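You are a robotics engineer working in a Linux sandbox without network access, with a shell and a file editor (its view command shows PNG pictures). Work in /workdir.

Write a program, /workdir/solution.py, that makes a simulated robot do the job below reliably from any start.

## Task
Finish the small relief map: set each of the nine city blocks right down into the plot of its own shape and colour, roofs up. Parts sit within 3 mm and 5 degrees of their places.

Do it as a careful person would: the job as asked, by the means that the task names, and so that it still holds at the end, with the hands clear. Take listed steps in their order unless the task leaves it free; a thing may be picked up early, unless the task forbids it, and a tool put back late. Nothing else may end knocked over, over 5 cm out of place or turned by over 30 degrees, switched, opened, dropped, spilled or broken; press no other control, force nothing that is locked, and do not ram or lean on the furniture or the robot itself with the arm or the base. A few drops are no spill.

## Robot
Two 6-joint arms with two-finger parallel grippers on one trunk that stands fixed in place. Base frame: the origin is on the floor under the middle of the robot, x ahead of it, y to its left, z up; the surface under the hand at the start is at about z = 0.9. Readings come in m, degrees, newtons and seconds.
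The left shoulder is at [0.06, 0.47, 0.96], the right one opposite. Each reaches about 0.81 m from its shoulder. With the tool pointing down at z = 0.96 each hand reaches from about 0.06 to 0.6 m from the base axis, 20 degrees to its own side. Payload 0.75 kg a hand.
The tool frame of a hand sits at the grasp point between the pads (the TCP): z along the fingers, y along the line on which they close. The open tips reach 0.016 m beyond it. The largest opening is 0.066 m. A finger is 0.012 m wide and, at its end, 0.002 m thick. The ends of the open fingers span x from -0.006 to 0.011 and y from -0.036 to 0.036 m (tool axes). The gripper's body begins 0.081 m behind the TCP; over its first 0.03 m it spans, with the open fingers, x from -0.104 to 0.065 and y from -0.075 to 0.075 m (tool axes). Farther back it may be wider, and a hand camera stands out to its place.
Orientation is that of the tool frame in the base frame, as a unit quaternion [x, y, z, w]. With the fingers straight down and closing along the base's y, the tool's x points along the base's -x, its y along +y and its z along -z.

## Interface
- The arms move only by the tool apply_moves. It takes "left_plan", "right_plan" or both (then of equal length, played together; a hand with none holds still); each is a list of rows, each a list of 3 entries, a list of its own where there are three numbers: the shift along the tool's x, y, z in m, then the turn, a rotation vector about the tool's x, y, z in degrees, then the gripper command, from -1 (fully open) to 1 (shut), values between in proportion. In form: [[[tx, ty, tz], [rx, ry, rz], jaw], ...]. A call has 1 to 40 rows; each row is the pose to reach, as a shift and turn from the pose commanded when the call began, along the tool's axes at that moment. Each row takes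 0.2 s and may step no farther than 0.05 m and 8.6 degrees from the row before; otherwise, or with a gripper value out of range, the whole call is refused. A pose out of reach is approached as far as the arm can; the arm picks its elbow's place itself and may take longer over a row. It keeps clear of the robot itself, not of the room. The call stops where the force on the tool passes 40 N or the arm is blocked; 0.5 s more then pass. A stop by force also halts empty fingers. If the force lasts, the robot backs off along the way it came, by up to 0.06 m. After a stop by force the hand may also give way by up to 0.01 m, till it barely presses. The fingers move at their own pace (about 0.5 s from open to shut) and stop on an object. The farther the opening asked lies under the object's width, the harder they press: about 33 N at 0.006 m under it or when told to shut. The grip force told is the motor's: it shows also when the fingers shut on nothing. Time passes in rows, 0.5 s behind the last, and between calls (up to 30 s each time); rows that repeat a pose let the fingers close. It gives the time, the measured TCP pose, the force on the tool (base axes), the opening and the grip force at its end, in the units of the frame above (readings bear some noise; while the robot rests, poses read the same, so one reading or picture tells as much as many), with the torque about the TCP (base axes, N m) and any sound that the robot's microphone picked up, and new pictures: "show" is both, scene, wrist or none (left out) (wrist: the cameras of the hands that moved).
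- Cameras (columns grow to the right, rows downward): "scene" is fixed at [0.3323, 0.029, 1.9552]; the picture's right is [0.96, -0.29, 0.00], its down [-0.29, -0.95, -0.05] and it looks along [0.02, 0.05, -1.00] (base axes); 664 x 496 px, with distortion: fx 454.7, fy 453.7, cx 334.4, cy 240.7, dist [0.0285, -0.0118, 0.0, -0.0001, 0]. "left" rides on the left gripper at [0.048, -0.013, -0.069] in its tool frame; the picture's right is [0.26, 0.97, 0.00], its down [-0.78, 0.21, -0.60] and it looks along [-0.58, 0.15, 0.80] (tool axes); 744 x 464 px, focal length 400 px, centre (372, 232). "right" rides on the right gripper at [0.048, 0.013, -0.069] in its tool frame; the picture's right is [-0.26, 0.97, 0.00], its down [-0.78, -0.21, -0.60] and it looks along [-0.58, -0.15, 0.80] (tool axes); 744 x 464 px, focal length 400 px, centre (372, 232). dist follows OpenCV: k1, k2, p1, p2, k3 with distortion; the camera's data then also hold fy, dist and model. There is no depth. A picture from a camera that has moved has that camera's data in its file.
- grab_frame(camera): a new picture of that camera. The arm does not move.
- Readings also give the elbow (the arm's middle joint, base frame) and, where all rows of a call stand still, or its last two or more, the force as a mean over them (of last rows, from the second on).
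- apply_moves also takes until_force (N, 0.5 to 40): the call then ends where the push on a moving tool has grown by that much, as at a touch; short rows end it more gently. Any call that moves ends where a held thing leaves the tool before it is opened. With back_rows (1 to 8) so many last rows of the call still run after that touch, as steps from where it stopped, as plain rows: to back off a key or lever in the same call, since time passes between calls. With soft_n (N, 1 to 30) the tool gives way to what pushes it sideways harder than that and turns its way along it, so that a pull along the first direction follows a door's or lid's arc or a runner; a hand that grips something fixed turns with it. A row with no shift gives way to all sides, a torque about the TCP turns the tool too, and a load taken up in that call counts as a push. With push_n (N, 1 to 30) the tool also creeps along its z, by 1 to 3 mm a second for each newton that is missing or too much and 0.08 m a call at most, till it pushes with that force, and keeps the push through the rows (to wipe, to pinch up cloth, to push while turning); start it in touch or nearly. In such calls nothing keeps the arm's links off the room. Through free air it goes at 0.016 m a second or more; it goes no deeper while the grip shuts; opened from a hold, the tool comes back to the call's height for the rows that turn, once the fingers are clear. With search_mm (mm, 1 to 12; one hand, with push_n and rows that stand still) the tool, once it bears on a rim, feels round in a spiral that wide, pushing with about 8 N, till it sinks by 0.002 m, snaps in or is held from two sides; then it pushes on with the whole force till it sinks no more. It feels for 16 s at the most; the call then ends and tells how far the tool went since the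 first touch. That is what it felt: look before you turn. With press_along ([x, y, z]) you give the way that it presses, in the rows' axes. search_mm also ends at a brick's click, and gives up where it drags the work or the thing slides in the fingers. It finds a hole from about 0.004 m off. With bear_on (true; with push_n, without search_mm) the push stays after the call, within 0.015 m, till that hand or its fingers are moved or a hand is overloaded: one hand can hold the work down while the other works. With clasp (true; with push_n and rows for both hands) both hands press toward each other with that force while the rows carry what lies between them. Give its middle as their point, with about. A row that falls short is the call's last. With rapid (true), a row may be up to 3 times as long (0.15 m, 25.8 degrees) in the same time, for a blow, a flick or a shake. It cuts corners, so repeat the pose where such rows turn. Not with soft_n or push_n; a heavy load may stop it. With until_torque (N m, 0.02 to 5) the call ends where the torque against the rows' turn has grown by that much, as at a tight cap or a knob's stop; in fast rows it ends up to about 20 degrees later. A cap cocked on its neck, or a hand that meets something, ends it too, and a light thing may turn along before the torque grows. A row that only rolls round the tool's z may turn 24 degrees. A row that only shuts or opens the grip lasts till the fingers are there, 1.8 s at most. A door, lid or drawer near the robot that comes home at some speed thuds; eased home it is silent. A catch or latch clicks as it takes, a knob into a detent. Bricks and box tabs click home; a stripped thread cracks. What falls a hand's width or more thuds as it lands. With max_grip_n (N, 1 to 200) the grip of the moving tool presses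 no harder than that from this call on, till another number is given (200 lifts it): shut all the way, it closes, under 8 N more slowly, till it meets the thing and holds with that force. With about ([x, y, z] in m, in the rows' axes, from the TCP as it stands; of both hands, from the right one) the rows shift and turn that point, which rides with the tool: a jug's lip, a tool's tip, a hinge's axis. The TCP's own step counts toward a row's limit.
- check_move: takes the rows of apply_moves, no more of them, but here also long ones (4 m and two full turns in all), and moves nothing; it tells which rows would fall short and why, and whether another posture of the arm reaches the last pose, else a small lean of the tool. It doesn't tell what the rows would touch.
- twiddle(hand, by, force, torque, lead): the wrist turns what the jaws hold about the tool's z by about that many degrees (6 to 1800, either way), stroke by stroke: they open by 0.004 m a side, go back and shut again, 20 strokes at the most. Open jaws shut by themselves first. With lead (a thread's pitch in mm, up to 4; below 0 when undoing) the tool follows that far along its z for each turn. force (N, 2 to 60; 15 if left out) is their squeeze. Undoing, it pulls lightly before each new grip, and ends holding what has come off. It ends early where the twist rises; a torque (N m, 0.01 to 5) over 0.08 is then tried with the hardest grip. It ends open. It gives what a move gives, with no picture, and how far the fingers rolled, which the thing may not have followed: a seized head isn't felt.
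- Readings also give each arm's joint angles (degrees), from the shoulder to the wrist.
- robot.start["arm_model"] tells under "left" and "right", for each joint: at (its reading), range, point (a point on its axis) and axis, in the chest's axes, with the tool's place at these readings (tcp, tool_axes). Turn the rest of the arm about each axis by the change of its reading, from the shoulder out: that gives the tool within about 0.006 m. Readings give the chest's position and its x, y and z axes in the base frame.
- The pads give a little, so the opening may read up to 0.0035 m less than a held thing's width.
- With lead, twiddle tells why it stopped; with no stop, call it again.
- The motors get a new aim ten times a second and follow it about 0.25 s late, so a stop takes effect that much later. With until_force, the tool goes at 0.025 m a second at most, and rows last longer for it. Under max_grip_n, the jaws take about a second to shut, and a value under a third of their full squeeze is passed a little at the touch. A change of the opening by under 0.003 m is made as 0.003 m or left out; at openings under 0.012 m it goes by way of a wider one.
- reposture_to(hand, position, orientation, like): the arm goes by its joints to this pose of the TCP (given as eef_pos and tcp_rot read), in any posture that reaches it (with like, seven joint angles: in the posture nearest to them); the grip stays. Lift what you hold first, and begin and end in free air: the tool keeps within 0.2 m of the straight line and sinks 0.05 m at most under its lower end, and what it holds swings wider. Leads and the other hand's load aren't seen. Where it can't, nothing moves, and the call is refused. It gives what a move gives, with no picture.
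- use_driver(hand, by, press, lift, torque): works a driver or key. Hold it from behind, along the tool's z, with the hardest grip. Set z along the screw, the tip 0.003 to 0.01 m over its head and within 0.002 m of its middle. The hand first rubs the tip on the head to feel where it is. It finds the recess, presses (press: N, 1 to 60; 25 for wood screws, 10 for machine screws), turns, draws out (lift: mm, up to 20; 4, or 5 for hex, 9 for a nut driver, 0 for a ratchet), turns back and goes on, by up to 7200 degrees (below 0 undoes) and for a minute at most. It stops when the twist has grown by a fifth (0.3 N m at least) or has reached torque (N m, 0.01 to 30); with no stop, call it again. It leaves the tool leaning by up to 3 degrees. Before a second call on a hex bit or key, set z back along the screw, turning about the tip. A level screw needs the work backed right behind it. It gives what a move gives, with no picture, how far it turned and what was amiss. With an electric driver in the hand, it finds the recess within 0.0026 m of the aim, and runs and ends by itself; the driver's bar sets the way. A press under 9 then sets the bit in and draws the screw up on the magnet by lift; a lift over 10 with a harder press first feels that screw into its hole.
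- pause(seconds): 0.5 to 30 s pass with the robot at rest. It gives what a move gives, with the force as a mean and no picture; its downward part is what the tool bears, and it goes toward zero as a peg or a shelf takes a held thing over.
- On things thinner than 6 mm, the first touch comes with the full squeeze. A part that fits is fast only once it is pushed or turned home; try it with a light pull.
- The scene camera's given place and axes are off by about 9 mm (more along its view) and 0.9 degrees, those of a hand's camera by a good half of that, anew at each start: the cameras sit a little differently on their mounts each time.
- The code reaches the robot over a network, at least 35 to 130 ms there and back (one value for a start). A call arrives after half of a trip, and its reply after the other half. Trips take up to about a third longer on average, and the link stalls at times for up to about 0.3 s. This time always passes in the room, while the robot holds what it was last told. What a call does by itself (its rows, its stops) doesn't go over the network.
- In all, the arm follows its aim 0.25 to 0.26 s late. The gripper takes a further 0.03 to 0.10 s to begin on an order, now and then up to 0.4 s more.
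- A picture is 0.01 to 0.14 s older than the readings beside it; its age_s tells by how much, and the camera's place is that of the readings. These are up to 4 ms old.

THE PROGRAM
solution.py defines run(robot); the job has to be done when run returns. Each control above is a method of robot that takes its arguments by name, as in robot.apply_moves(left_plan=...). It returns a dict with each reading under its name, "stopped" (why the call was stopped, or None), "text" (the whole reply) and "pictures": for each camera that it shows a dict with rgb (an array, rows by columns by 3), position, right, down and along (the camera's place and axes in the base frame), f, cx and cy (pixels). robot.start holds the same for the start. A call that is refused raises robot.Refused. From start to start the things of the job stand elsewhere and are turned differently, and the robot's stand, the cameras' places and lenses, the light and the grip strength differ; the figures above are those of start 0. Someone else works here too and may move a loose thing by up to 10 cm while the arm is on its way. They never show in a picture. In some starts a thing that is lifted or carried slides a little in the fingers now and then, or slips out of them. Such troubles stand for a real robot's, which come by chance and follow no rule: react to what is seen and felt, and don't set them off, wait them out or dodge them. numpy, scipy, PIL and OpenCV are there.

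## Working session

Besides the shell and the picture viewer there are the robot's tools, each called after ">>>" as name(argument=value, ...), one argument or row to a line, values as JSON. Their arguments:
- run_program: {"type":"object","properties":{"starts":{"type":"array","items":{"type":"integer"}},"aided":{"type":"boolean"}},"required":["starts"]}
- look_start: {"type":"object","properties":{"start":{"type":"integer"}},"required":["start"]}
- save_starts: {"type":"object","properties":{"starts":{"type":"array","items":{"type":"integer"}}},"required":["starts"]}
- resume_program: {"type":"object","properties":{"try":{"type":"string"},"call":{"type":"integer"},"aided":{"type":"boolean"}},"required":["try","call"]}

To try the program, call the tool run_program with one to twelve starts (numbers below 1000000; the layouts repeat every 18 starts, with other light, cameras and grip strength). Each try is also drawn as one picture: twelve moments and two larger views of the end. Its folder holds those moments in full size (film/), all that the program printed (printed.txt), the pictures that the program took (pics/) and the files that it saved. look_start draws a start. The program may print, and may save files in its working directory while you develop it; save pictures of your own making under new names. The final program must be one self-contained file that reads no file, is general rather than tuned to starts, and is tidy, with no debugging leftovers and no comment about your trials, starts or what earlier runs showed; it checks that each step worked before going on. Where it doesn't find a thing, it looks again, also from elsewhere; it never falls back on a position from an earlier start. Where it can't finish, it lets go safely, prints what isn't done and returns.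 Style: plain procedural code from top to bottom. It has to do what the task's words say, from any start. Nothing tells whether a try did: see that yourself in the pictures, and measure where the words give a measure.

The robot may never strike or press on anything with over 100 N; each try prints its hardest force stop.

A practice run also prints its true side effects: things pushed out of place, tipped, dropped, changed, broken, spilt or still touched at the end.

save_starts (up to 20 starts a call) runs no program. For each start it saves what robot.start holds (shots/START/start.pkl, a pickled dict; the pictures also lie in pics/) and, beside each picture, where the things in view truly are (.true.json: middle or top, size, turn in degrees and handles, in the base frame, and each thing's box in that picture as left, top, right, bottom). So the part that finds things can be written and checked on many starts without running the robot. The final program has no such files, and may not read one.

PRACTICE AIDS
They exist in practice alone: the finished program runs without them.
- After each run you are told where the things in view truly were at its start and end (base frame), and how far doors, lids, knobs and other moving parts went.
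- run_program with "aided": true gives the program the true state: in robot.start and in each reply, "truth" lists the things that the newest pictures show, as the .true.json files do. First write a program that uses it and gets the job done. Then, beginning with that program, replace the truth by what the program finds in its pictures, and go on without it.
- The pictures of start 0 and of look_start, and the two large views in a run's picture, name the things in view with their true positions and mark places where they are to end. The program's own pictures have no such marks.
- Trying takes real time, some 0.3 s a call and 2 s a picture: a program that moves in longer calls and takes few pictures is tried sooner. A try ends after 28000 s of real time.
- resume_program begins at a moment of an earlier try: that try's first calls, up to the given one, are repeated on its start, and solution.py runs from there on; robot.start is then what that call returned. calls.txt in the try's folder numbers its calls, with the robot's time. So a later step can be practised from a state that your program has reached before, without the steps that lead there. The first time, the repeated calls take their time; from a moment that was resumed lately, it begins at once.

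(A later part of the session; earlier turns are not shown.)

```bash
cd /workdir && wc -l src/*.py dev/*.py && ls runs
```

```text
   220 src/a_model.py
   176 src/b_vision.py
   118 src/c_motion.py
   256 src/d_plan.py
    77 src/e_calib.py
   190 src/f_see.py
   287 src/g_work.py
    38 src/z_dev.py
   103 src/z_exp1.py
    29 dev/blk0.py
    58 dev/blk1.py
    68 dev/board0.py
    65 dev/board1.py
     4 dev/build.py
    23 dev/cal2.py
    93 dev/finger0.py
    44 dev/kin.py
    40 dev/lib.py
    16 dev/ml.py
    15 dev/mont.py
    17 dev/rect.py
  1326 dev/sol_v1.py
    21 dev/t.py
    20 dev/t2.py
    24 dev/t_clut.py
    15 dev/t_fing.py
    29 dev/t_lash.py
    23 dev/t_plan.py
    22 dev/t_scene.py
    28 dev/t_tau.py
    13 dev/trace.py
   147 dev/vis.py
  3605 total
002_start1
003_start7
004_start11
004_start2
004_start3
005_start10
005_start13
006_start0
006_start7
007_start7
008_start7
```

```bash
cd /workdir && cat src/a_model.py src/b_vision.py
```

```text
"""Finish the relief map: set the nine city blocks into their plots.

The scene camera finds the board and the blocks. Each arm is calibrated on the
board, and every grasp and every insertion is aimed with the hand's camera.
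Poses are 4 x 4 matrices in metres; angles are in degrees.
"""
import itertools
import math

import cv2
import numpy as np
from scipy.spatial.transform import Rotation

HANDS = ('left', 'right')
TABLE = 0.9

# The board and its blocks, in mm about the board's middle.
FRAME = [-105.9, -85.9, 105.9, -85.9, 105.9, 85.9, -105.9, 85.9]
STREET, FLOOR, PLAY = 0.0188, 0.0121, 0.00045
PLOTS = [
    # colour, body height, corners, then height and corners of each roof
    ('grey', 18.3, [-96.1, 43.6, -53.8, 36.5, -24.3, 76.1, -96.1, 76.1],
     [[22.6, -91.7, 47.3, -76.5, 44.7, -67.0, 71.6, -91.8, 71.6],
      [23.6, -73.6, 44.2, -55.7, 41.3, -48.3, 51.2, -69.9, 53.2],
      [21.1, -68.8, 55.9, -46.0, 54.4, -33.2, 71.6, -62.3, 71.5]]),
    ('pink', 20.1, [-44.3, 35.6, 39.1, 28.8, 15.4, 76.1, -14.0, 76.1],
     [[24.9, -36.1, 39.3, -2.3, 36.5, 0.5, 71.6, -11.3, 72.0],
      [24.8, 3.2, 36.1, 31.4, 33.8, 25.6, 48.3, 2.9, 49.9],
      [23.0, 2.9, 53.5, 22.4, 52.4, 12.8, 71.7, 2.6, 71.7]]),
    ('orange', 18.3, [48.7, 28.0, 96.1, 24.5, 96.1, 76.1, 24.7, 76.1],
     [[22.4, 51.5, 32.1, 74.1, 30.2, 65.3, 71.8, 31.6, 71.8],
      [23.0, 77.3, 30.1, 91.8, 29.0, 91.9, 50.2, 73.7, 50.9],
      [21.6, 73.0, 55.0, 91.8, 54.5, 91.8, 71.7, 70.1, 71.8]]),
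    ('pink', 20.1, [-96.1, -33.5, -35.7, -26.6, -55.2, 28.4, -96.1, 35.2],
     [[24.3, -91.9, -28.6, -61.8, -25.2, -71.8, 26.7, -91.8, 30.1],
      [24.4, -57.8, -24.7, -41.7, -22.8, -48.2, -4.6, -62.2, -5.1],
      [23.0, -63.3, 0.2, -49.9, 0.3, -58.5, 24.5, -69.1, 26.2]]),
    ('orange', 18.3, [-27.3, -25.6, 13.6, -21.2, 39.0, 20.5, -46.1, 27.4],
     [[21.3, -24.3, -20.9, -13.4, -19.7, -17.7, 20.7, -39.7, 22.5],
      [21.4, -10.5, -19.4, 11.0, -17.0, 23.2, 2.9, -11.3, 4.1],
      [23.4, -11.5, 8.1, 25.3, 6.4, 31.7, 16.8, -11.9, 20.3]]),
    ('grey', 20.1, [23.9, -20.1, 96.1, -12.4, 96.1, 16.2, 48.3, 19.7],
     [[24.5, 32.3, -14.7, 61.1, -11.6, 70.6, 13.6, 50.5, 15.1],
      [22.0, 66.0, -11.0, 91.5, -8.3, 91.6, 0.6, 69.5, -0.3],
      [24.4, 70.2, 2.1, 91.6, 2.7, 91.6, 12.1, 73.8, 13.4]]),
    ('orange', 18.3, [-96.1, -76.1, -58.6, -76.1, -37.4, -35.1, -96.1, -41.8],
     [[22.9, -91.7, -71.7, -81.5, -71.8, -76.1, -43.9, -91.8, -45.7],
      [22.2, -79.0, -71.8, -61.2, -71.6, -55.2, -60.0, -76.6, -61.2],
      [20.5, -75.8, -58.4, -53.5, -56.8, -45.1, -40.3, -72.3, -43.5]]),
    ('grey', 20.1, [-49.3, -76.1, 33.8, -76.1, 13.5, -29.5, -27.4, -33.9],
     [[22.4, -41.9, -71.8, -11.8, -71.7, -9.3, -36.6, -24.4, -38.3],
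      [24.4, -6.1, -71.7, 26.9, -71.5, 19.7, -55.0, -6.2, -55.9],
      [22.2, -6.2, -52.2, 17.9, -51.2, 10.4, -34.3, -6.4, -36.3]]),
    ('pink', 18.3, [42.8, -76.1, 96.1, -76.1, 96.1, -20.7, 22.1, -28.6],
     [[21.6, 45.7, -71.7, 65.3, -71.6, 55.5, -29.4, 28.5, -32.3],
      [22.1, 69.0, -71.7, 91.7, -71.7, 91.7, -50.7, 65.2, -52.2],
      [22.6, 64.3, -48.0, 91.7, -46.0, 91.7, -25.5, 60.6, -28.8]]),
]
# Hues as log(red / green), log(blue / green), and how far they may stray.
HUES = {'grey': (0.0, 0.0, 0.16), 'pink': (0.5, 0.3, 0.3), 'orange': (0.45, -0.58, 0.28)}

# The arms: joints are azimuth, shoulder, elbow, roll, pitch and turn.
SHOULDERS = {'left': np.array([0.06, 0.47, 0.96]), 'right': np.array([0.06, -0.47, 0.96])}
UPPER_ARM, FOREARM, HAND, CRANK = 0.3059, 0.3, 0.1997, 11.31
JOINT_LOW = np.array([-150, -100, 24, -130, 12, -170])
JOINT_HIGH = np.array([150, 67, 170, 130, 123, 170])
FINGERTIP = np.array([0.00355, 0.0, 0.0154])
OPEN = 0.066

# How an edge shows: as any change of colour, or with the lighter or the darker side to its left.
ANY, LIGHT, DARK = range(3)


# ---------------------------------------------------------------- geometry

def frame(rotation=np.eye(3), place=(0, 0, 0)):
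    T = np.eye(4)
    T[:3, :3] = rotation
    T[:3, 3] = place
    return T


def shift(x, y, z):
    return frame(place=(x, y, z))


def turn(axis, angle):
    i, j = {'x': (1, 2), 'y': (2, 0), 'z': (0, 1)}[axis]
    T = np.eye(4)
    T[i, i] = T[j, j] = math.cos(math.radians(angle))
    T[j, i] = math.sin(math.radians(angle))
    T[i, j] = -T[j, i]
    return T


def inverse(T):
    return frame(T[:3, :3].T, -T[:3, :3].T @ T[:3, 3])


def apply(T, points):
    return points @ T[:3, :3].T + T[:3, 3]


def twist(vector):
    return frame(Rotation.from_rotvec(vector[3:]).as_matrix(), vector[:3])


def untwist(T):
    return np.r_[T[:3, 3], Rotation.from_matrix(T[:3, :3]).as_rotvec()]


def heading(T):
    return math.degrees(math.atan2(T[1, 0], T[0, 0]))


def lean(T):
    return math.degrees(math.acos(min(T[2, 2], 1.0)))


def lying(x, y, yaw):
    return shift(x, y, TABLE) @ turn('z', yaw)


def unit(vector):
    return vector / (np.linalg.norm(vector, axis=-1, keepdims=True) + 1e-12)


def ring(quad, z):
    corners = np.c_[quad, np.full(len(quad), z)]
    return np.stack([corners, np.roll(corners, -1, 0)], 1)


def prism(quad, bottom, top):
    """The six planes (n, d) of a prism; inside it, n . p < d."""
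    sides = unit(np.roll(quad, -1, 0) - quad)
    normals = np.c_[sides[:, 1], -sides[:, 0]]
    return np.vstack([np.c_[normals, np.zeros(4), (normals * quad).sum(1)], [0, 0, 1, top], [0, 0, -1, -bottom]])


def moved(T, solids, grow=0.0):
    normals = solids[..., :3] @ T[:3, :3].T
    return np.concatenate([normals, (solids[..., 3] + normals @ T[:3, 3] + grow)[..., None]], -1)


def inset(quad, margin):
    planes = prism(quad, 0, 1)[:4]
    return np.array([np.linalg.solve(planes[[i - 1, i], :2], planes[[i - 1, i], 3] - margin) for i in range(4)])


def corners_of(numbers):
    return np.reshape(numbers, (4, 2)) / 1000


# ---------------------------------------------------------------- models

def block_model(colour, height, plot, roofs):
    """A block about the middle of its underside; 'seat' is its place on the board."""
    moments = cv2.moments(np.float32(plot).reshape(4, 2))
    middle = np.array([moments['m10'], moments['m01']]) / moments['m00'] / 1000
    quad, top = inset(corners_of(plot), PLAY) - middle, height / 1000
    roofs = [(corners_of(roof[1:]) - middle, roof[0] / 1000) for roof in roofs]
    uprights = np.stack([ring(quad, 0)[:, 0], ring(quad, top)[:, 0]], 1)
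    edges = np.concatenate([ring(quad, top), ring(quad, 0), uprights] + [ring(*roof) for roof in roofs])
    return dict(colour=colour, quad=quad, top=top, seat=shift(*middle, FLOOR), edges=edges, contrast=np.full(len(edges), ANY),
                solids=np.array([prism(quad, 0, top)] + [prism(roof, top, z) for roof, z in roofs]),
                patch=np.c_[np.concatenate([quad * 0.75, (quad + np.roll(quad, 1, 0)) * 0.37, quad * 0.3]), np.full(12, top)])


def board_model(seated):
    """The board about the middle of its underside, with the blocks that sit in it at the given poses."""
    quad = corners_of(FRAME)
    rims = np.concatenate([ring(quad, STREET)] + [ring(corners_of(plot[2])[::-1], STREET)
                                                  for index, plot in enumerate(PLOTS) if index not in seated])
    edges = np.concatenate([rims] + [apply(pose, BLOCKS[index]['edges']) for index, pose in seated.items()])
    solids = np.concatenate([prism(quad, 0, STREET)[None]] + [moved(pose, BLOCKS[index]['solids']) for index, pose in seated.items()])
    return dict(colour=None, quad=quad, top=STREET, edges=edges, solids=solids,
                contrast=np.where(np.arange(len(edges)) < len(rims), LIGHT, ANY))


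def finger_model(width):
    """The ends of the two fingers in the tool frame."""
    edges, solids = [], []
    for side in (1, -1):
        y = width * 500
        outline = np.array([[[-13.8, y + 3.4, -19.6], [-1.35, y, 15.4]], [[-1.35, y, 15.4], [8.45, y, 15.4]],
                            [[8.45, y + 2.05, 15.4], [15.6, y + 17.05, -19.6]]]) * [1, side, 1]
        edges.append(outline[:, ::side])
        inner = [0, -side, -0.099, -y - 1.52]
        solids.append([[0, 0, 1, 15.4], [0, 0, -1, 55], [1, 0, 0.204, 11.59], [-1, 0, 0.356, 6.83], inner,
                       [0, side, 0.429, y + 8.66]])
        solids.append([[0.5, 0, 1, -14], [0, 0, -1, 55], [1, 0, 0, 24], [-1, 0, 0, 2], inner, [0, side, 0, y + 27]])
    solids = np.array(solids) * [1, 1, 1, 0.001]
    return dict(contrast=np.full(6, DARK), edges=np.concatenate(edges) / 1000,
                solids=solids / np.linalg.norm(solids[..., :3], axis=2, keepdims=True))


BLOCKS = [block_model(*plot) for plot in PLOTS]
BOARD = board_model({})
NOTHING = np.zeros((0, 6, 4))


def forward(hand, q):
    base = frame(place=SHOULDERS[hand]) @ turn('z', q[0])
    elbow = base @ turn('y', q[1] + CRANK) @ shift(0, 0, UPPER_ARM)
    wrist = elbow @ turn('y', q[2] - CRANK) @ shift(0, 0, FOREARM)
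    return wrist @ turn('z', q[3]) @ turn('y', q[4]) @ turn('z', q[5]) @ shift(0, 0, HAND)


def joints(hand, T):
    """Joint angles for a tool pose; beyond its reach the arm is stretched toward it."""
    wrist = T[:3, 3] - HAND * T[:3, 2] - SHOULDERS[hand]
    span = min(math.sqrt(wrist @ wrist), UPPER_ARM + FOREARM - 1e-6)
    azimuth = math.degrees(math.atan2(wrist[1], wrist[0]))
    bend = math.acos((span ** 2 - UPPER_ARM ** 2 - FOREARM ** 2) / (2 * UPPER_ARM * FOREARM))
    rise = math.acos((span ** 2 + UPPER_ARM ** 2 - FOREARM ** 2) / (2 * UPPER_ARM * span))
    shoulder = math.degrees(math.atan2(math.hypot(wrist[0], wrist[1]), wrist[2]) - rise) - CRANK
    elbow = math.degrees(bend) + CRANK
    M = (turn('z', azimuth) @ turn('y', shoulder + elbow))[:3, :3].T @ T[:3, :3]
    wrist_angles = math.atan2(M[1, 2], M[0, 2]), math.acos(min(M[2, 2], 1.0)), math.atan2(M[2, 1], -M[2, 0])
    return np.array([azimuth, shoulder, elbow, *map(math.degrees, wrist_angles)])


# ---------------------------------------------------------------- vision

def make_view(picture):
    axes = np.array([picture['right'], picture['down'], picture['along']], float).T
    image = cv2.GaussianBlur(np.asarray(picture['rgb'], np.float32), (0, 0), 0.7)
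    return dict(image=image, pose=frame(Rotation.from_matrix(axes).as_matrix(), picture['position']),
                focal=np.array([picture['f'], picture.get('fy', picture['f'])]), fingers=NOTHING,
                centre=np.array([picture['cx'], picture['cy']]) - 0.5, dist=np.array(picture.get('dist', np.zeros(5))))


def project(view, points):
    """Pixels of points given in the camera's frame."""
    rays = points[..., :2] / np.maximum(points[..., 2:], 1e-3)
    k = view['dist']
    if k.any():
        r2 = np.minimum((rays ** 2).sum(-1, keepdims=True), 2.0)
        rays = rays * (1 + r2 * (k[0] + r2 * (k[1] + r2 * k[4])))
    return rays * view['focal'] + view['centre']


def sample(image, pixels):
    flat = pixels.reshape(-1, 2).astype(np.float32)
    padded = np.pad(flat, ((0, 1024 - len(flat) % 1024), (0, 0))).reshape(-1, 1024, 2)
    values = cv2.remap(image, padded, None, cv2.INTER_LINEAR, borderMode=cv2.BORDER_REPLICATE)
    return values.reshape((-1,) + image.shape[2:])[:len(flat)].reshape(pixels.shape[:-1] + image.shape[2:])


def in_picture(view, pixels):
    return ((pixels > 3) & (pixels < np.array(view['image'].shape[1::-1]) - 4)).all(-1)


def hue_of(rgb):
    logs = np.log(rgb + 4)
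    return logs[..., ::2] - logs[..., 1:2]


def likeness(rgb, hue):
    """From 1 where the colour has that hue to -1 where it has not."""
    away = np.linalg.norm(hue_of(rgb) - hue[:2], axis=-1) / hue[2]
    return np.where(rgb.max(-1) > 70, np.clip(3 - 3.2 * away, -1, 1), -1).astype(np.float32)


def hidden(points, solids):
    """Which camera-frame points lie in or behind one of the convex solids."""
    slope = np.einsum('pi,sfi->psf', points, solids[..., :3])
    t = solids[..., 3] / np.where(np.abs(slope) < 1e-12, 1e-12, slope)
    return (np.where(slope < 0, t, 0).max(2) < np.minimum(np.where(slope >= 0, t, 1).min(2), 1)).any(1)


def edge_points(view, model, T, others, step):
    """Points in sight on the model's edges, with their directions and contrasts, for the camera-frame pose T."""
    starts, sides = model['edges'][:, 0], model['edges'][:, 1] - model['edges'][:, 0]
    counts = np.maximum((np.linalg.norm(sides, axis=1) / step).astype(int), 1)
    edge = np.repeat(np.arange(len(starts)), counts)
    part = (np.arange(len(edge)) - np.repeat(np.cumsum(counts) - counts, counts) + 1) / (counts[edge] + 1)
    points = starts[edge] + part[:, None] * sides[edge]
    seen = apply(T, points)
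    solids = np.concatenate([moved(T, model['solids'], -0.0002), others])
    keep = in_picture(view, project(view, seen)) & ~hidden(seen, solids)
    return points[keep], unit(sides[edge[keep]]), model['contrast'][edge[keep]]


def cross_directions(view, T, points, directions):
    pixels = project(view, apply(T, points))
    along = unit(project(view, apply(T, points + 0.0005 * directions)) - pixels)
    return pixels, np.c_[-along[:, 1], along[:, 0]]


def find_edges(view, contrast, pixels, normals, reach):
    """The likeliest edge across each pixel: how far off it lies and how sharp it is."""
    steps = np.arange(-reach - 2, reach + 3)
    sideways = np.array([-1.5, 0, 1.5])[:, None] * (normals @ [[0, -1], [1, 0]])[:, None, None]
    profile = sample(view['image'], pixels[:, None, None] + steps[:, None, None] * normals[:, None, None] + sideways).mean(2)
    colour, light, dark = ((values[:, :-2] - values[:, 2:]) / 2 for values in (profile, profile.min(2), 60 * np.log(profile.max(2) + 10)))
    slope = np.choose(contrast[:, None], [np.linalg.norm(colour, axis=2) / 1.5, light, dark])
    middle, steps = slope[:, 1:-1], steps[2:-2]
    peak = (middle >= slope[:, :-2]) & (middle >= slope[:, 2:])
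    merit = peak * np.sqrt(np.maximum(middle, 0)) * np.exp(-0.5 * (steps / reach) ** 2)
    best, row = merit.argmax(1), np.arange(len(slope))
    a, b, c = slope[row, best], slope[row, best + 1], slope[row, best + 2]
    offsets = steps[best] + np.clip(0.5 * (a - c) / np.minimum(a - 2 * b + c, -1e-6), -0.5, 0.5)
    return offsets, np.where(merit[row, best] > 0, b, 0)


def doubt(mm, degrees):
    """Information matrix of a pose that is known so well."""
    return np.diag(1 / np.r_[np.ones(3) * mm / 1000, np.radians(np.ones(3) * degrees)] ** 2)


def fit(view, model, pose, prior, slack=0.003, others=NOTHING):
    """Draw a pose onto the picture's edges. Returns it with the share of edges that agree."""
    to_camera = inverse(view['pose'])
    start = T = to_camera @ pose
    others = np.concatenate([view['fingers'], moved(to_camera, others, 0.0005)])
    pixel = max(np.linalg.norm(T[:3, 3]), 0.06) / view['focal'][0]
    first = max(slack / pixel, 2.0)
    for reach in np.geomspace(first, 2, 3 + int(2 * math.log2(first / 2))).round().astype(int):
        points, directions, contrast = edge_points(view, model, T, others, min(5 * pixel, 0.004))
        if len(points) < 15:
            return pose, 0.0
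        pixels, normals = cross_directions(view, T, points, directions)
        offsets, sharpness = find_edges(view, contrast, pixels, normals, reach)
        targets, scale = pixels + offsets[:, None] * normals, max(reach / 3, 0.7)
        for _ in range(4):
            seen = apply(T, points)
            errors = ((targets - project(view, seen)) * normals).sum(1)
            weights = 0.1 * np.clip(sharpness / 6, 0, 1) ** 2 / (1 + (errors / scale) ** 2) ** 2 / scale ** 2
            gain = normals * view['focal'] / seen[:, 2:]
            gain = np.c_[gain, -(gain * seen[:, :2]).sum(1) / seen[:, 2]] @ T[:3, :3]
            jacobian = np.c_[gain, np.cross(points, gain)]
            pull = jacobian.T @ (weights * errors) + prior @ untwist(inverse(T) @ start)
            T = T @ twist(np.linalg.solve(jacobian.T @ (jacobian * weights[:, None]) + prior, pull))
    return view['pose'] @ T, float(np.mean(np.clip(sharpness / 3, 0, 1) / (1 + (errors / 1.0) ** 4)))


def plane_grid(half_x, half_y, cell, z):
    x, y = np.meshgrid(np.arange(-half_x, half_x + 1) * cell, np.arange(-half_y, half_y + 1) * cell)
    return np.dstack([x, y, np.full(x.shape, z)])


def search(view, model, pose, span, yaws, cell, count=1):
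    """The best matches among the poses that are shifted and turned in the plane of the given one."""
    T = inverse(view['pose']) @ pose
    radius = int(np.linalg.norm(model['quad'], axis=1).max() / cell) + 8
    spans = (np.ones(2) * span / cell).astype(int)
    seen = apply(T, plane_grid(*(spans + radius), cell, model['top']))
    pixels = project(view, seen)
    blur = 0.4 * cell * view['focal'][0] / np.linalg.norm(T[:3, 3])
    flat = sample(cv2.GaussianBlur(view['image'], (0, 0), blur), pixels)
    usable = cv2.erode(np.uint8(in_picture(view, pixels) & (flat.max(2) > 60)), np.ones((3, 3)))
    slope = (cv2.Sobel(flat, cv2.CV_32F, 1, 0) + 1j * cv2.Sobel(flat, cv2.CV_32F, 0, 1)) / 8
    signed = (model['contrast'] == LIGHT).all()
    field = np.take_along_axis(slope, flat.argmin(2)[..., None], 2)[..., 0] if signed else (slope ** 2).mean(2)
    field /= np.abs(field) + (5 if signed else 40)
    hue = likeness(flat, HUES[model['colour']]) if model['colour'] else np.zeros(flat.shape[:2])
    layers = cv2.GaussianBlur(np.float32(np.dstack([field.real, field.imag, hue]) * usable[..., None]), (0, 0), 0.7)
    eye = inverse(T)[:3, 3]
    best, best_yaw = np.full(2 * spans[::-1] + 1, -9.0), np.zeros(2 * spans[::-1] + 1)
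    for yaw in yaws:
        points, directions, _ = edge_points(view, model, T @ turn('z', yaw), NOTHING, 1.5 * cell)
        level = directions[:, 2] == 0
        points, directions = apply(turn('z', yaw), points[level]), apply(turn('z', yaw), directions[level])
        points = eye + (points - eye) * ((model['top'] - eye[2]) / (points[:, 2:] - eye[2]))
        across = (1j * directions[:, 0] - directions[:, 1]) ** (1 if signed else 2)
        marks = np.c_[across.real, across.imag, np.zeros(len(points))] / max(len(points), 1)
        if model['colour']:
            points = np.r_[points, apply(turn('z', yaw), model['patch'])]
            marks = np.r_[marks, np.tile([0, 0, 0.4 / len(model['patch'])], (len(model['patch']), 1))]
        column, row = np.clip((points[:, :2] / cell).round().astype(int) + radius, 0, 2 * radius).T
        template = np.zeros((2 * radius + 1, 2 * radius + 1, 3), np.float32)
        np.add.at(template, (row, column), marks)
        scores = cv2.matchTemplate(layers, template, cv2.TM_CCORR)
        best, best_yaw = np.maximum(best, scores), np.where(scores > best, yaw, best_yaw)
    rows, columns = np.nonzero(best >= cv2.dilate(best, np.ones((7, 7))))
    order = np.argsort(-best[rows, columns])[:count]
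    return [(best[r, c], pose @ shift((c - spans[0]) * cell, (r - spans[1]) * cell, 0) @ turn('z', best_yaw[r, c]))
            for r, c in zip(rows[order], columns[order])]


def scan(view, model, pose, moves, gap):
    """The given world-frame moves of a pose, ordered by how well the model's edges then match."""
    to_camera = inverse(view['pose'])
    points, directions, _ = edge_points(view, model, to_camera @ pose, view['fingers'], 0.004)
    _, normals = cross_directions(view, to_camera @ pose, points, directions)
    poses = to_camera @ moves @ pose
    pixels = project(view, np.einsum('mij,pj->mpi', poses[:, :3, :3], points) + poses[:, None, :3, 3])
    if (model['contrast'] == DARK).all():
        image = cv2.GaussianBlur(np.clip(view['image'].max(2), 50, 110), (0, 0), 0.7 * gap)
        scores = sample(image, pixels - gap * normals) - sample(image, pixels + gap * normals)
    else:
        image = cv2.GaussianBlur(view['image'], (0, 0), 0.5 * gap)
        step = np.linalg.norm(sample(image, pixels - gap * normals) - sample(image, pixels + gap * normals), axis=-1)
        scores = step / (step + 25) * in_picture(view, pixels)
    return moves[np.argsort(-scores.sum(1))] @ pose
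```

```bash
cd /workdir && cat src/c_motion.py src/d_plan.py
```

```text
# ---------------------------------------------------------------- motion
# 'rig' holds the robot, its last reply and what is known of each arm. Poses are
# true ones: the joint offsets turn them into readings and back. A joint follows
# its command only beyond a dead zone, so the command runs ahead of the aim.

DEAD_ZONE = np.array([0.22, 0.5, 0.4, 0.08, 0.04, 0.25])
# What a degree of each joint is worth in metres of error: the wrist does the fine work.
RELUCTANCE = np.array([4, 4, 4, 0.5, 0.5, 0.15]) / 1000


def make_rig(robot):
    rig = dict(robot=robot, reply=robot.start)
    for hand in HANDS:
        read = read_pose(rig, hand)
        mount = inverse(read) @ make_view(robot.start['pictures'][hand])['pose']
        rig[hand] = dict(aim=joints(hand, read), ahead=np.zeros(6), offsets=np.zeros(6), mount=mount, opening=OPEN)
    return rig


def read_pose(rig, hand):
    return frame(Rotation.from_quat(rig['reply'][hand + '_tcp_rot']).as_matrix(), rig['reply'][hand + '_eef_pos'])


def tool_pose(rig, hand):
    return forward(hand, joints(hand, read_pose(rig, hand)) + rig[hand]['offsets'])


def aim_of(rig, hand):
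    return forward(hand, rig[hand]['aim'] + rig[hand]['offsets'])


def raised(pose, height):
    return shift(0, 0, height) @ pose


def spin_between(hand, start, goal):
    """The turn about the upright from start to goal, by the way that the wrist's joint allows."""
    change = joints(hand, goal) - joints(hand, start)
    rough = change[0] - change[5]
    spin = heading(goal @ turn('z', 90)) - heading(start @ turn('z', 90))
    return rough + (spin - rough + 180) % 360 - 180


def line(start, goal, spin=0.0, step=0.03):
    """Poses from start to goal, one for each row."""
    rest = untwist(inverse(turn('z', spin) @ start) @ goal)[3:]
    way = goal[:3, 3] - start[:3, 3]
    count = 1 + int(max(np.linalg.norm(way) / step, (abs(spin) + math.degrees(np.linalg.norm(rest))) / (240 * step)))
    return [frame((turn('z', spin * part) @ start @ twist(np.r_[0, 0, 0, rest * part]))[:3, :3], start[:3, 3] + way * part)
            for part in np.arange(1, count + 1) / count]


def play(rig, hand, path, **options):
    """Send poses to one arm. Returns whether it went through them all."""
    arm = rig[hand]
    jaw = float(np.clip(1 - 2 * arm['opening'] / OPEN, -1, 1))
    commands = [forward(hand, arm['aim'] + arm['ahead'])]
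    for pose in path:
        aim = joints(hand, pose) - arm['offsets']
        arm.update(aim=aim, ahead=np.clip(arm['ahead'] + 4 * (aim - arm['aim']), -DEAD_ZONE, DEAD_ZONE))
        commands += line(commands[-1], forward(hand, aim + arm['ahead']), step=0.035)
    for first in range(0, len(commands) - 1, 40):
        steps = [untwist(inverse(commands[first]) @ command) for command in commands[first + 1:first + 41]]
        rows = [[step[:3].tolist(), np.degrees(step[3:]).tolist(), jaw] for step in steps]
        rig['reply'] = rig['robot'].apply_moves(**{hand + '_plan': rows}, **options)
        if rig['reply']['stopped'] or 'out of reach' in rig['reply']['text']:
            arm.update(aim=joints(hand, read_pose(rig, hand)), ahead=np.zeros(6))
            return False
    return True


def go(rig, hand, goals, step=0.03, **options):
    path = [aim_of(rig, hand)]
    for goal in goals:
        path += line(path[-1], goal, step=step)
    return play(rig, hand, path[1:] + path[-1:], **options)


def nudge(rig, hand, goals, step=0.03, **options):
    """Like go, but the command keeps the lead that it has over the arm."""
    lead = inverse(tool_pose(rig, hand)) @ aim_of(rig, hand)
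    return go(rig, hand, [goal @ lead for goal in goals], step, **options)


def settle(rig, hand, goal, points, across, upright, tries=10):
    """Creep up on the goal till the given tool-frame points lie that near their places, or the arm does not follow."""
    lead = (aim_of(rig, hand) - tool_pose(rig, hand))[:3, 3]
    for left in range(tries, -1, -1):
        now = tool_pose(rig, hand)
        errors = apply(goal - now, points)
        if np.linalg.norm(errors[:, :2], axis=1).max() < across and abs(errors[:, 2].mean()) < upright:
            return True
        if not left or np.linalg.norm((aim_of(rig, hand) - now)[:3, 3] - lead) > 0.014:
            return False
        q = joints(hand, now)
        jacobian = np.array([apply(forward(hand, q + 0.01 * step) - now, points).ravel() / 0.01 for step in np.eye(6)]).T
        change = np.linalg.solve(jacobian.T @ jacobian + len(points) * np.diag(RELUCTANCE ** 2), jacobian.T @ errors.ravel())
        if not play(rig, hand, [forward(hand, rig[hand]['aim'] + rig[hand]['offsets'] + 0.85 * change)] * 2):
            return False


def set_opening(rig, hand, opening):
    rig[hand]['opening'] = min(opening, OPEN)
    play(rig, hand, [aim_of(rig, hand)] * 3)


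def gap_of(rig, hand):
    return rig['reply'][hand + '_width']


def look(rig, hand):
    play(rig, hand, [aim_of(rig, hand)], show='wrist')
    view = make_view(rig['reply']['pictures'][hand])
    view['pose'] = tool_pose(rig, hand) @ rig[hand]['mount']
    view['fingers'] = moved(inverse(rig[hand]['mount']), finger_model(gap_of(rig, hand))['solids'], 0.001)
    return view


# ---------------------------------------------------------------- planning
# 'world' holds the board's pose, the poses of the loose blocks, those of the
# seated ones about the board, and maps of the table.

def box_points(xs, ys, zs):
    return np.array([[x, y, z] for x in xs for y in ys for z in zs]) / 1000


HAND_POINTS = np.concatenate([
    box_points((-104, -80, -55), (-23, 0, 23), (-90, -135)), box_points((-32, 0, 32), (-76, -40, 0, 40, 76), (-78, -115)),
    box_points((35, 65), (-28, 0, 28), (-58, -95)), box_points((-20, 20), (-55, -30, 30, 55), (-40,)),
    box_points((-40, 40), (-40, 40), (-160, -210))])
TILTS = (20, 10, 0, -10, -20, -28, -35, -40)
GRIP_DEPTH = 0.009
MAP_CELL = 0.004
MAP_POINTS = plane_grid(150, 210, MAP_CELL, TABLE) + [0.45, 0, 0]


def pointing(place, yaw, tilt):
    """A tool pose with the fingers down; a negative tilt makes the camera look more steeply."""
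    return frame(place=place) @ turn('z', yaw) @ turn('y', 180 - tilt)


def pinches_of(block):
    """(wedge angle, offset, width, middle, yaw) of the places where the fingers can close on two opposite sides."""
    sides, pinches = block['solids'][0, :4], []
    for first in (0, 1):
        pair, others = sides[first::2], sides[1 - first::2]
        across, wedge = unit(pair[0, :2] - pair[1, :2]), math.degrees(math.acos(-pair[0, :2] @ pair[1, :2]))
        for offset in (0, -0.012, 0.012):
            start = offset * np.array([-across[1], across[0]])
            ends = start + np.outer((pair[:, 3] - pair[:, :2] @ start) / (pair[:, :2] @ across), across)
            width, margin = np.linalg.norm(ends[0] - ends[1]), (others[:, 3] - ends @ others[:, :2].T).min()
            if wedge < 38 and width < OPEN - 0.008 and margin > 0.005:
                pinches.append((wedge, abs(offset), width, ends.mean(0), math.degrees(math.atan2(-across[0], across[1]))))
    return sorted(pinches, key=lambda pinch: pinch[0] + 1000 * pinch[1])


def grasps_of(block):
    """Tool poses in the block's frame. The rough ones only serve to fetch a block from an awkward place."""
    grasps = []
    for rank, (wedge, offset, width, middle, yaw) in enumerate(pinches_of(block)):
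        for flip, tilt, roll in itertools.product((0, 180), TILTS, (0, -12, 12, -20, 20)):
            rough = bool(rank or roll)
            if (rough and tilt not in (10, -10, -28, -40)) or (roll and offset):
                continue
            height = block['top'] - GRIP_DEPTH + 0.004 * abs(math.sin(math.radians(tilt))) + 0.0001 * abs(roll)
            pose = pointing([*middle, height], yaw + flip, tilt) @ turn('x', roll) @ shift(*-FINGERTIP)
            cost = ((tilt + 8) / 25) ** 2 + rough * (3 + (roll / 10) ** 2 + (wedge / 18) ** 2)
            grasps.append(dict(pose=pose, width=width + 0.0003 * abs(roll), rough=rough, cost=cost))
    return grasps


GRASPS = [grasps_of(block) for block in BLOCKS]


def map_cells(points):
    cells = ((points[:, :2] - MAP_POINTS[0, 0, :2]) / MAP_CELL).round().astype(np.int32)
    return np.clip(cells, 0, np.array(MAP_POINTS.shape[1::-1]) - 1)


def disc(radius):
    return cv2.getStructuringElement(cv2.MORPH_ELLIPSE, (2 * radius + 1, 2 * radius + 1))


def things(world, but=None):
    """(model, pose) of the board and of every block whose place is known."""
    poses = {**world['loose'], **{index: world['board'] @ pose for index, pose in world['seated'].items()}}
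    return [(BOARD, world['board'])] + [(BLOCKS[index], pose) for index, pose in poses.items() if index != but]


def solids_of(world, but=None):
    return np.concatenate([NOTHING] + [moved(pose, model['solids']) for model, pose in things(world, but)[1:]])


def map_known(world, but=None):
    """Heights of the board and the blocks."""
    heights = np.zeros(MAP_POINTS.shape[:2], np.float32)
    for model, pose in things(world, but):
        corners = apply(pose, model['edges'][:, 0])
        patch = cv2.fillConvexPoly(np.zeros_like(heights), cv2.convexHull(map_cells(corners)), corners[:, 2].max() - TABLE)
        heights = np.maximum(heights, patch)
    world['known'] = cv2.dilate(heights, disc(1))


def map_clutter(world, view):
    """From the scene picture: where the table is bare, and how high other things on it may reach."""
    image, to_camera = view['image'], inverse(view['pose'])
    around = np.concatenate([np.linspace(*side, 30) for side in ring(inset(BOARD['quad'], -0.03), 0)])
    hue = np.r_[np.median(hue_of(sample(image, project(view, apply(to_camera @ world['board'], around)))), 0), 0.15]
    like_table = likeness(image, hue)
    table = cv2.morphologyEx(np.uint8(like_table > 0), cv2.MORPH_OPEN, disc(4))
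    top = cv2.fillConvexPoly(np.zeros_like(table), cv2.convexHull(cv2.findNonZero(table)), 1)
    logs = np.log(image + 20)
    sharp = np.hypot(cv2.Sobel(logs, cv2.CV_32F, 1, 0), cv2.Sobel(logs, cv2.CV_32F, 0, 1)).max(2) > 0.32
    paper = (likeness(image, HUES['grey']) > -0.5) & (image.min(2) > np.median(image[table > 0].max(1)))
    ours = np.zeros_like(table)
    for model, pose in things(world):
        cv2.fillConvexPoly(ours, cv2.convexHull(np.int32(project(view, apply(to_camera @ pose, model['edges'][:, 0])))), 1)
    ours = cv2.dilate(ours, disc(9))
    busy = np.uint8(sharp | ~((like_table > -0.9) | paper)) & cv2.erode(top, disc(3)) & (1 - ours)
    _, labels, stats, _ = cv2.connectedComponentsWithStats(busy)
    busy &= stats[labels, cv2.CC_STAT_AREA] > 80
    solid = cv2.morphologyEx(cv2.morphologyEx(busy, cv2.MORPH_CLOSE, disc(14)), cv2.MORPH_OPEN, disc(6))
    standing, heights = 1, np.zeros(MAP_POINTS.shape[:2], np.float32)
    for z in np.arange(0.02, 0.2, 0.02):
        standing &= sample(solid, project(view, apply(to_camera, MAP_POINTS + [0, 0, z])))
        heights += 0.022 * standing
    world['clutter'] = cv2.dilate(heights, disc(4))
    pixels = project(view, apply(to_camera, MAP_POINTS))
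    world['bare'] = sample(top & (1 - (solid | busy)), pixels) & in_picture(view, pixels)


def strain(rig, hand, pose):
    """How near the arm is to its limits in this pose; infinite beyond them."""
    q = joints(hand, pose) - rig[hand]['offsets']
    room = np.minimum(q - JOINT_LOW, JOINT_HIGH - q)
    return math.inf if room.min() < 0 else float((np.maximum(1 - room / [10, 10, 22, 40, 14, 10], 0) ** 2).sum() * 2)


def hindrance(world, pose):
    """Infinite where the hand's body meets the table, the board or a block; high where it may meet something else."""
    points = apply(pose, HAND_POINTS)
    column, row = map_cells(points).T
    heights = points[:, 2] - TABLE
    if (heights < world['known'][row, column] + 0.008).any():
        return math.inf
    return 1.5 * float((heights < world['clutter'][row, column]).sum())


def above(pose):
    """Where the hand waits before and after working at this pose."""
    return raised(pose, 0.028) @ shift(0, 0, -0.03)


def work_cost(rig, world, hand, pose):
    cost = max(strain(rig, hand, pose), strain(rig, hand, raised(pose, 0.028)))
    return cost + hindrance(world, pose) if cost < math.inf else cost


def finger_room(solids, pose, width):
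    """How much wider than the block the fingers may be at this pose without meeting the solids."""
    for extra in (0.016, 0.012, 0.008, 0.005):
        half = 500 * min(width + extra, OPEN)
        outline = [box_points((-2 - rise / 3, 3.5, 9 + rise / 5), np.outer((-1, 1), (half, half + 2 + rise * 0.43)).flat, (15.4 - rise,))
                   for rise in (0, 8, 16)]
        points = apply(pose, np.concatenate(outline))
        if not (solids[..., :3] @ points.T < solids[..., 3:] + extra / 10).all(1).any():
            return extra
    return 0.0


def standpoints(rig, world, hand, point, distance):
    """Tool poses from which the camera sees the point between the fingers, the best first."""
    sight = apply(rig[hand]['mount'], np.array([0, -0.15 * distance, distance]))
    poses = [((tilt + 35) / 40, pointing(point, yaw, tilt) @ shift(*-sight))
             for yaw in range(0, 360, 20) for tilt in (10, -5, -20, -35)]
    costs = [(cost + strain(rig, hand, pose) + hindrance(world, pose), pose) for cost, pose in poses]
    return sorted([entry for entry in costs if entry[0] < math.inf], key=lambda entry: entry[0])


def swing(rig, hand, start, goal):
    """Poses from start to goal with the joints turning evenly, but never sagging on the way."""
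    q0, q1 = joints(hand, start), joints(hand, goal)
    parts = np.linspace(0, 1, 2 + int(np.abs(q1 - q0).max() / 4.5))[1:]
    poses = [forward(hand, q0 + (q1 - q0) * part) for part in parts]
    return [raised(pose, max(start[2, 3] + (goal[2, 3] - start[2, 3]) * part - pose[2, 3], 0)) for part, pose in zip(parts, poses)]


def route(rig, world, hand, start, goal, level):
    """Poses from start to goal, within reach and clear of things; if level, a held block does not lean on the way."""
    spin, best = spin_between(hand, start, goal), (math.inf, None)
    middle = (start[:3, 3] + goal[:3, 3]) / 2
    ways = [(0.0, [(goal, spin)])]
    for radius in (0.43, 0.36, 0.5):
        for rise in (0.0, 0.06, 0.14):
            via = np.r_[SHOULDERS[hand][:2] + radius * unit(middle[:2] - SHOULDERS[hand][:2]), middle[2] + rise]
            before, after = frame(start[:3, :3], via), frame(goal[:3, :3], via)
            ways.append((1 + 20 * rise, [(frame((turn('z', spin / 2) @ start)[:3, :3], via), spin / 2), (goal, spin / 2)]))
            ways.append((1.5 + 20 * rise, [(before, 0), (after, spin), (goal, 0)]))
    for cost, legs in sorted(ways, key=lambda way: way[0]):
        if cost > best[0]:
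            break
        path = [start]
        for pose, part in legs:
            path += line(path[-1], pose, part) if level else swing(rig, hand, path[-1], pose)
        q = np.array([joints(hand, pose) - rig[hand]['offsets'] for pose in path])
        cost += 20 * max(np.maximum(JOINT_LOW - q, q - JOINT_HIGH).max() - 2, 0) + max(np.abs(np.diff(q, axis=0)).max() - 20, 0)
        cost += max(min(hindrance(world, pose), 40) for pose in path[1:])
        best = min(best, (cost, path[1:]), key=lambda entry: entry[0])
    return best[1]


def travel(rig, world, hand, goal, level=False, height=0.985):
    """Up to the height, across, and down to the goal."""
    start = aim_of(rig, hand)
    first, last = (raised(pose, max(height - pose[2, 3], 0)) for pose in (start, goal))
    return play(rig, hand, line(start, first) + route(rig, world, hand, first, last, level) + line(last, goal) + [goal])


def park(rig, world, hand):
    rest = pointing([0.2, 1.06 * SHOULDERS[hand][1], 1.15], 0, 0)
    if np.linalg.norm((tool_pose(rig, hand) - rest)[:3, 3]) > 0.04:
        travel(rig, world, hand, rest)


def holds(rig, world, index, pose, grasps):
    """(cost, hand, grasp) of the ways to hold the block at this pose, the cheapest first."""
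    found = [(grasp['cost'] + work_cost(rig, world, hand, pose @ grasp['pose']), hand, grasp) for hand in HANDS for grasp in grasps]
    return sorted([entry for entry in found if entry[0] < math.inf], key=lambda entry: entry[0])


def best_stop(rig, world, index, picks, places):
    """(cost, pick, pose) of the best place on the table to put the block down and take it anew for its plot."""
    free = cv2.distanceTransform(np.uint8(world['bare'] & (world['known'] == 0)), cv2.DIST_L2, 5) * MAP_CELL
    room = free[::4, ::4] - np.linalg.norm(BLOCKS[index]['quad'], axis=1).max()
    spots, room = MAP_POINTS[::4, ::4][room > 0.008], room[room > 0.008]
    best = (math.inf, None, None)
    for hands in sorted({(pick[1], place[1]) for pick in picks for place in places}):
        first, second = ([entry for entry in entries if entry[1] == hand][:16] for entries, hand in zip((picks, places), hands))
        if first[0][0] + second[0][0] > best[0]:
            continue
        reach = np.max([np.abs(np.linalg.norm(spots[:, :2] - SHOULDERS[hand][:2], axis=1) - 0.43) for hand in hands], 0)
        way = np.linalg.norm(spots[:, :2] - world['board'][:2, 3], axis=1)
        for (x, y, _), yaw in itertools.product(spots[np.argsort(reach + 0.2 * way + 3 * np.maximum(0.02 - room, 0))[:12]], range(0, 360, 15)):
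            pose = lying(x, y, yaw)
            ahead = min(cost + work_cost(rig, world, hand, pose @ grasp['pose']) for cost, hand, grasp in second)
            for pick in [pick for pick in first if ahead + pick[0] < best[0]]:
                cost = ahead + pick[0] + work_cost(rig, world, pick[1], pose @ pick[2]['pose'])
                best = min(best, (cost, pick, pose), key=lambda entry: entry[0])
    return best


def places_of(rig, world, index):
    return holds(rig, world, index, world['board'] @ BLOCKS[index]['seat'], [grasp for grasp in GRASPS[index] if not grasp['rough']])


def plan_block(rig, world, index):
    """(cost, hand, grasp, whether that grasp goes straight to the plot) for the next carry of a block."""
    map_known(world, but=index)
    pose, seat, picks = world['loose'][index], world['board'] @ BLOCKS[index]['seat'], []
    solids = np.concatenate([solids_of(world, index), moved(world['board'], BOARD['solids'])])
    for cost, hand, grasp in holds(rig, world, index, pose, GRASPS[index]):
        room = finger_room(solids, pose @ grasp['pose'], grasp['width'])
        picks.append((cost + 100 * (0.016 - room) + 12 * (room == 0) + 2 * world['failed'].count((index, hand, id(grasp))), hand, grasp))
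    picks.sort(key=lambda entry: entry[0])
    best = min([(cost + work_cost(rig, world, hand, seat @ grasp['pose']), hand, grasp, True) for cost, hand, grasp in picks
                if not grasp['rough']] + [(math.inf, None, None, False)], key=lambda entry: entry[0])
    places = places_of(rig, world, index)
    if picks and places and best[0] > 4 + picks[0][0] + places[0][0]:
        cost, pick, _ = best_stop(rig, world, index, picks, places)
        if cost + 4 < best[0]:
            best = (cost + 4, pick[1], pick[2], False)
    return best
```

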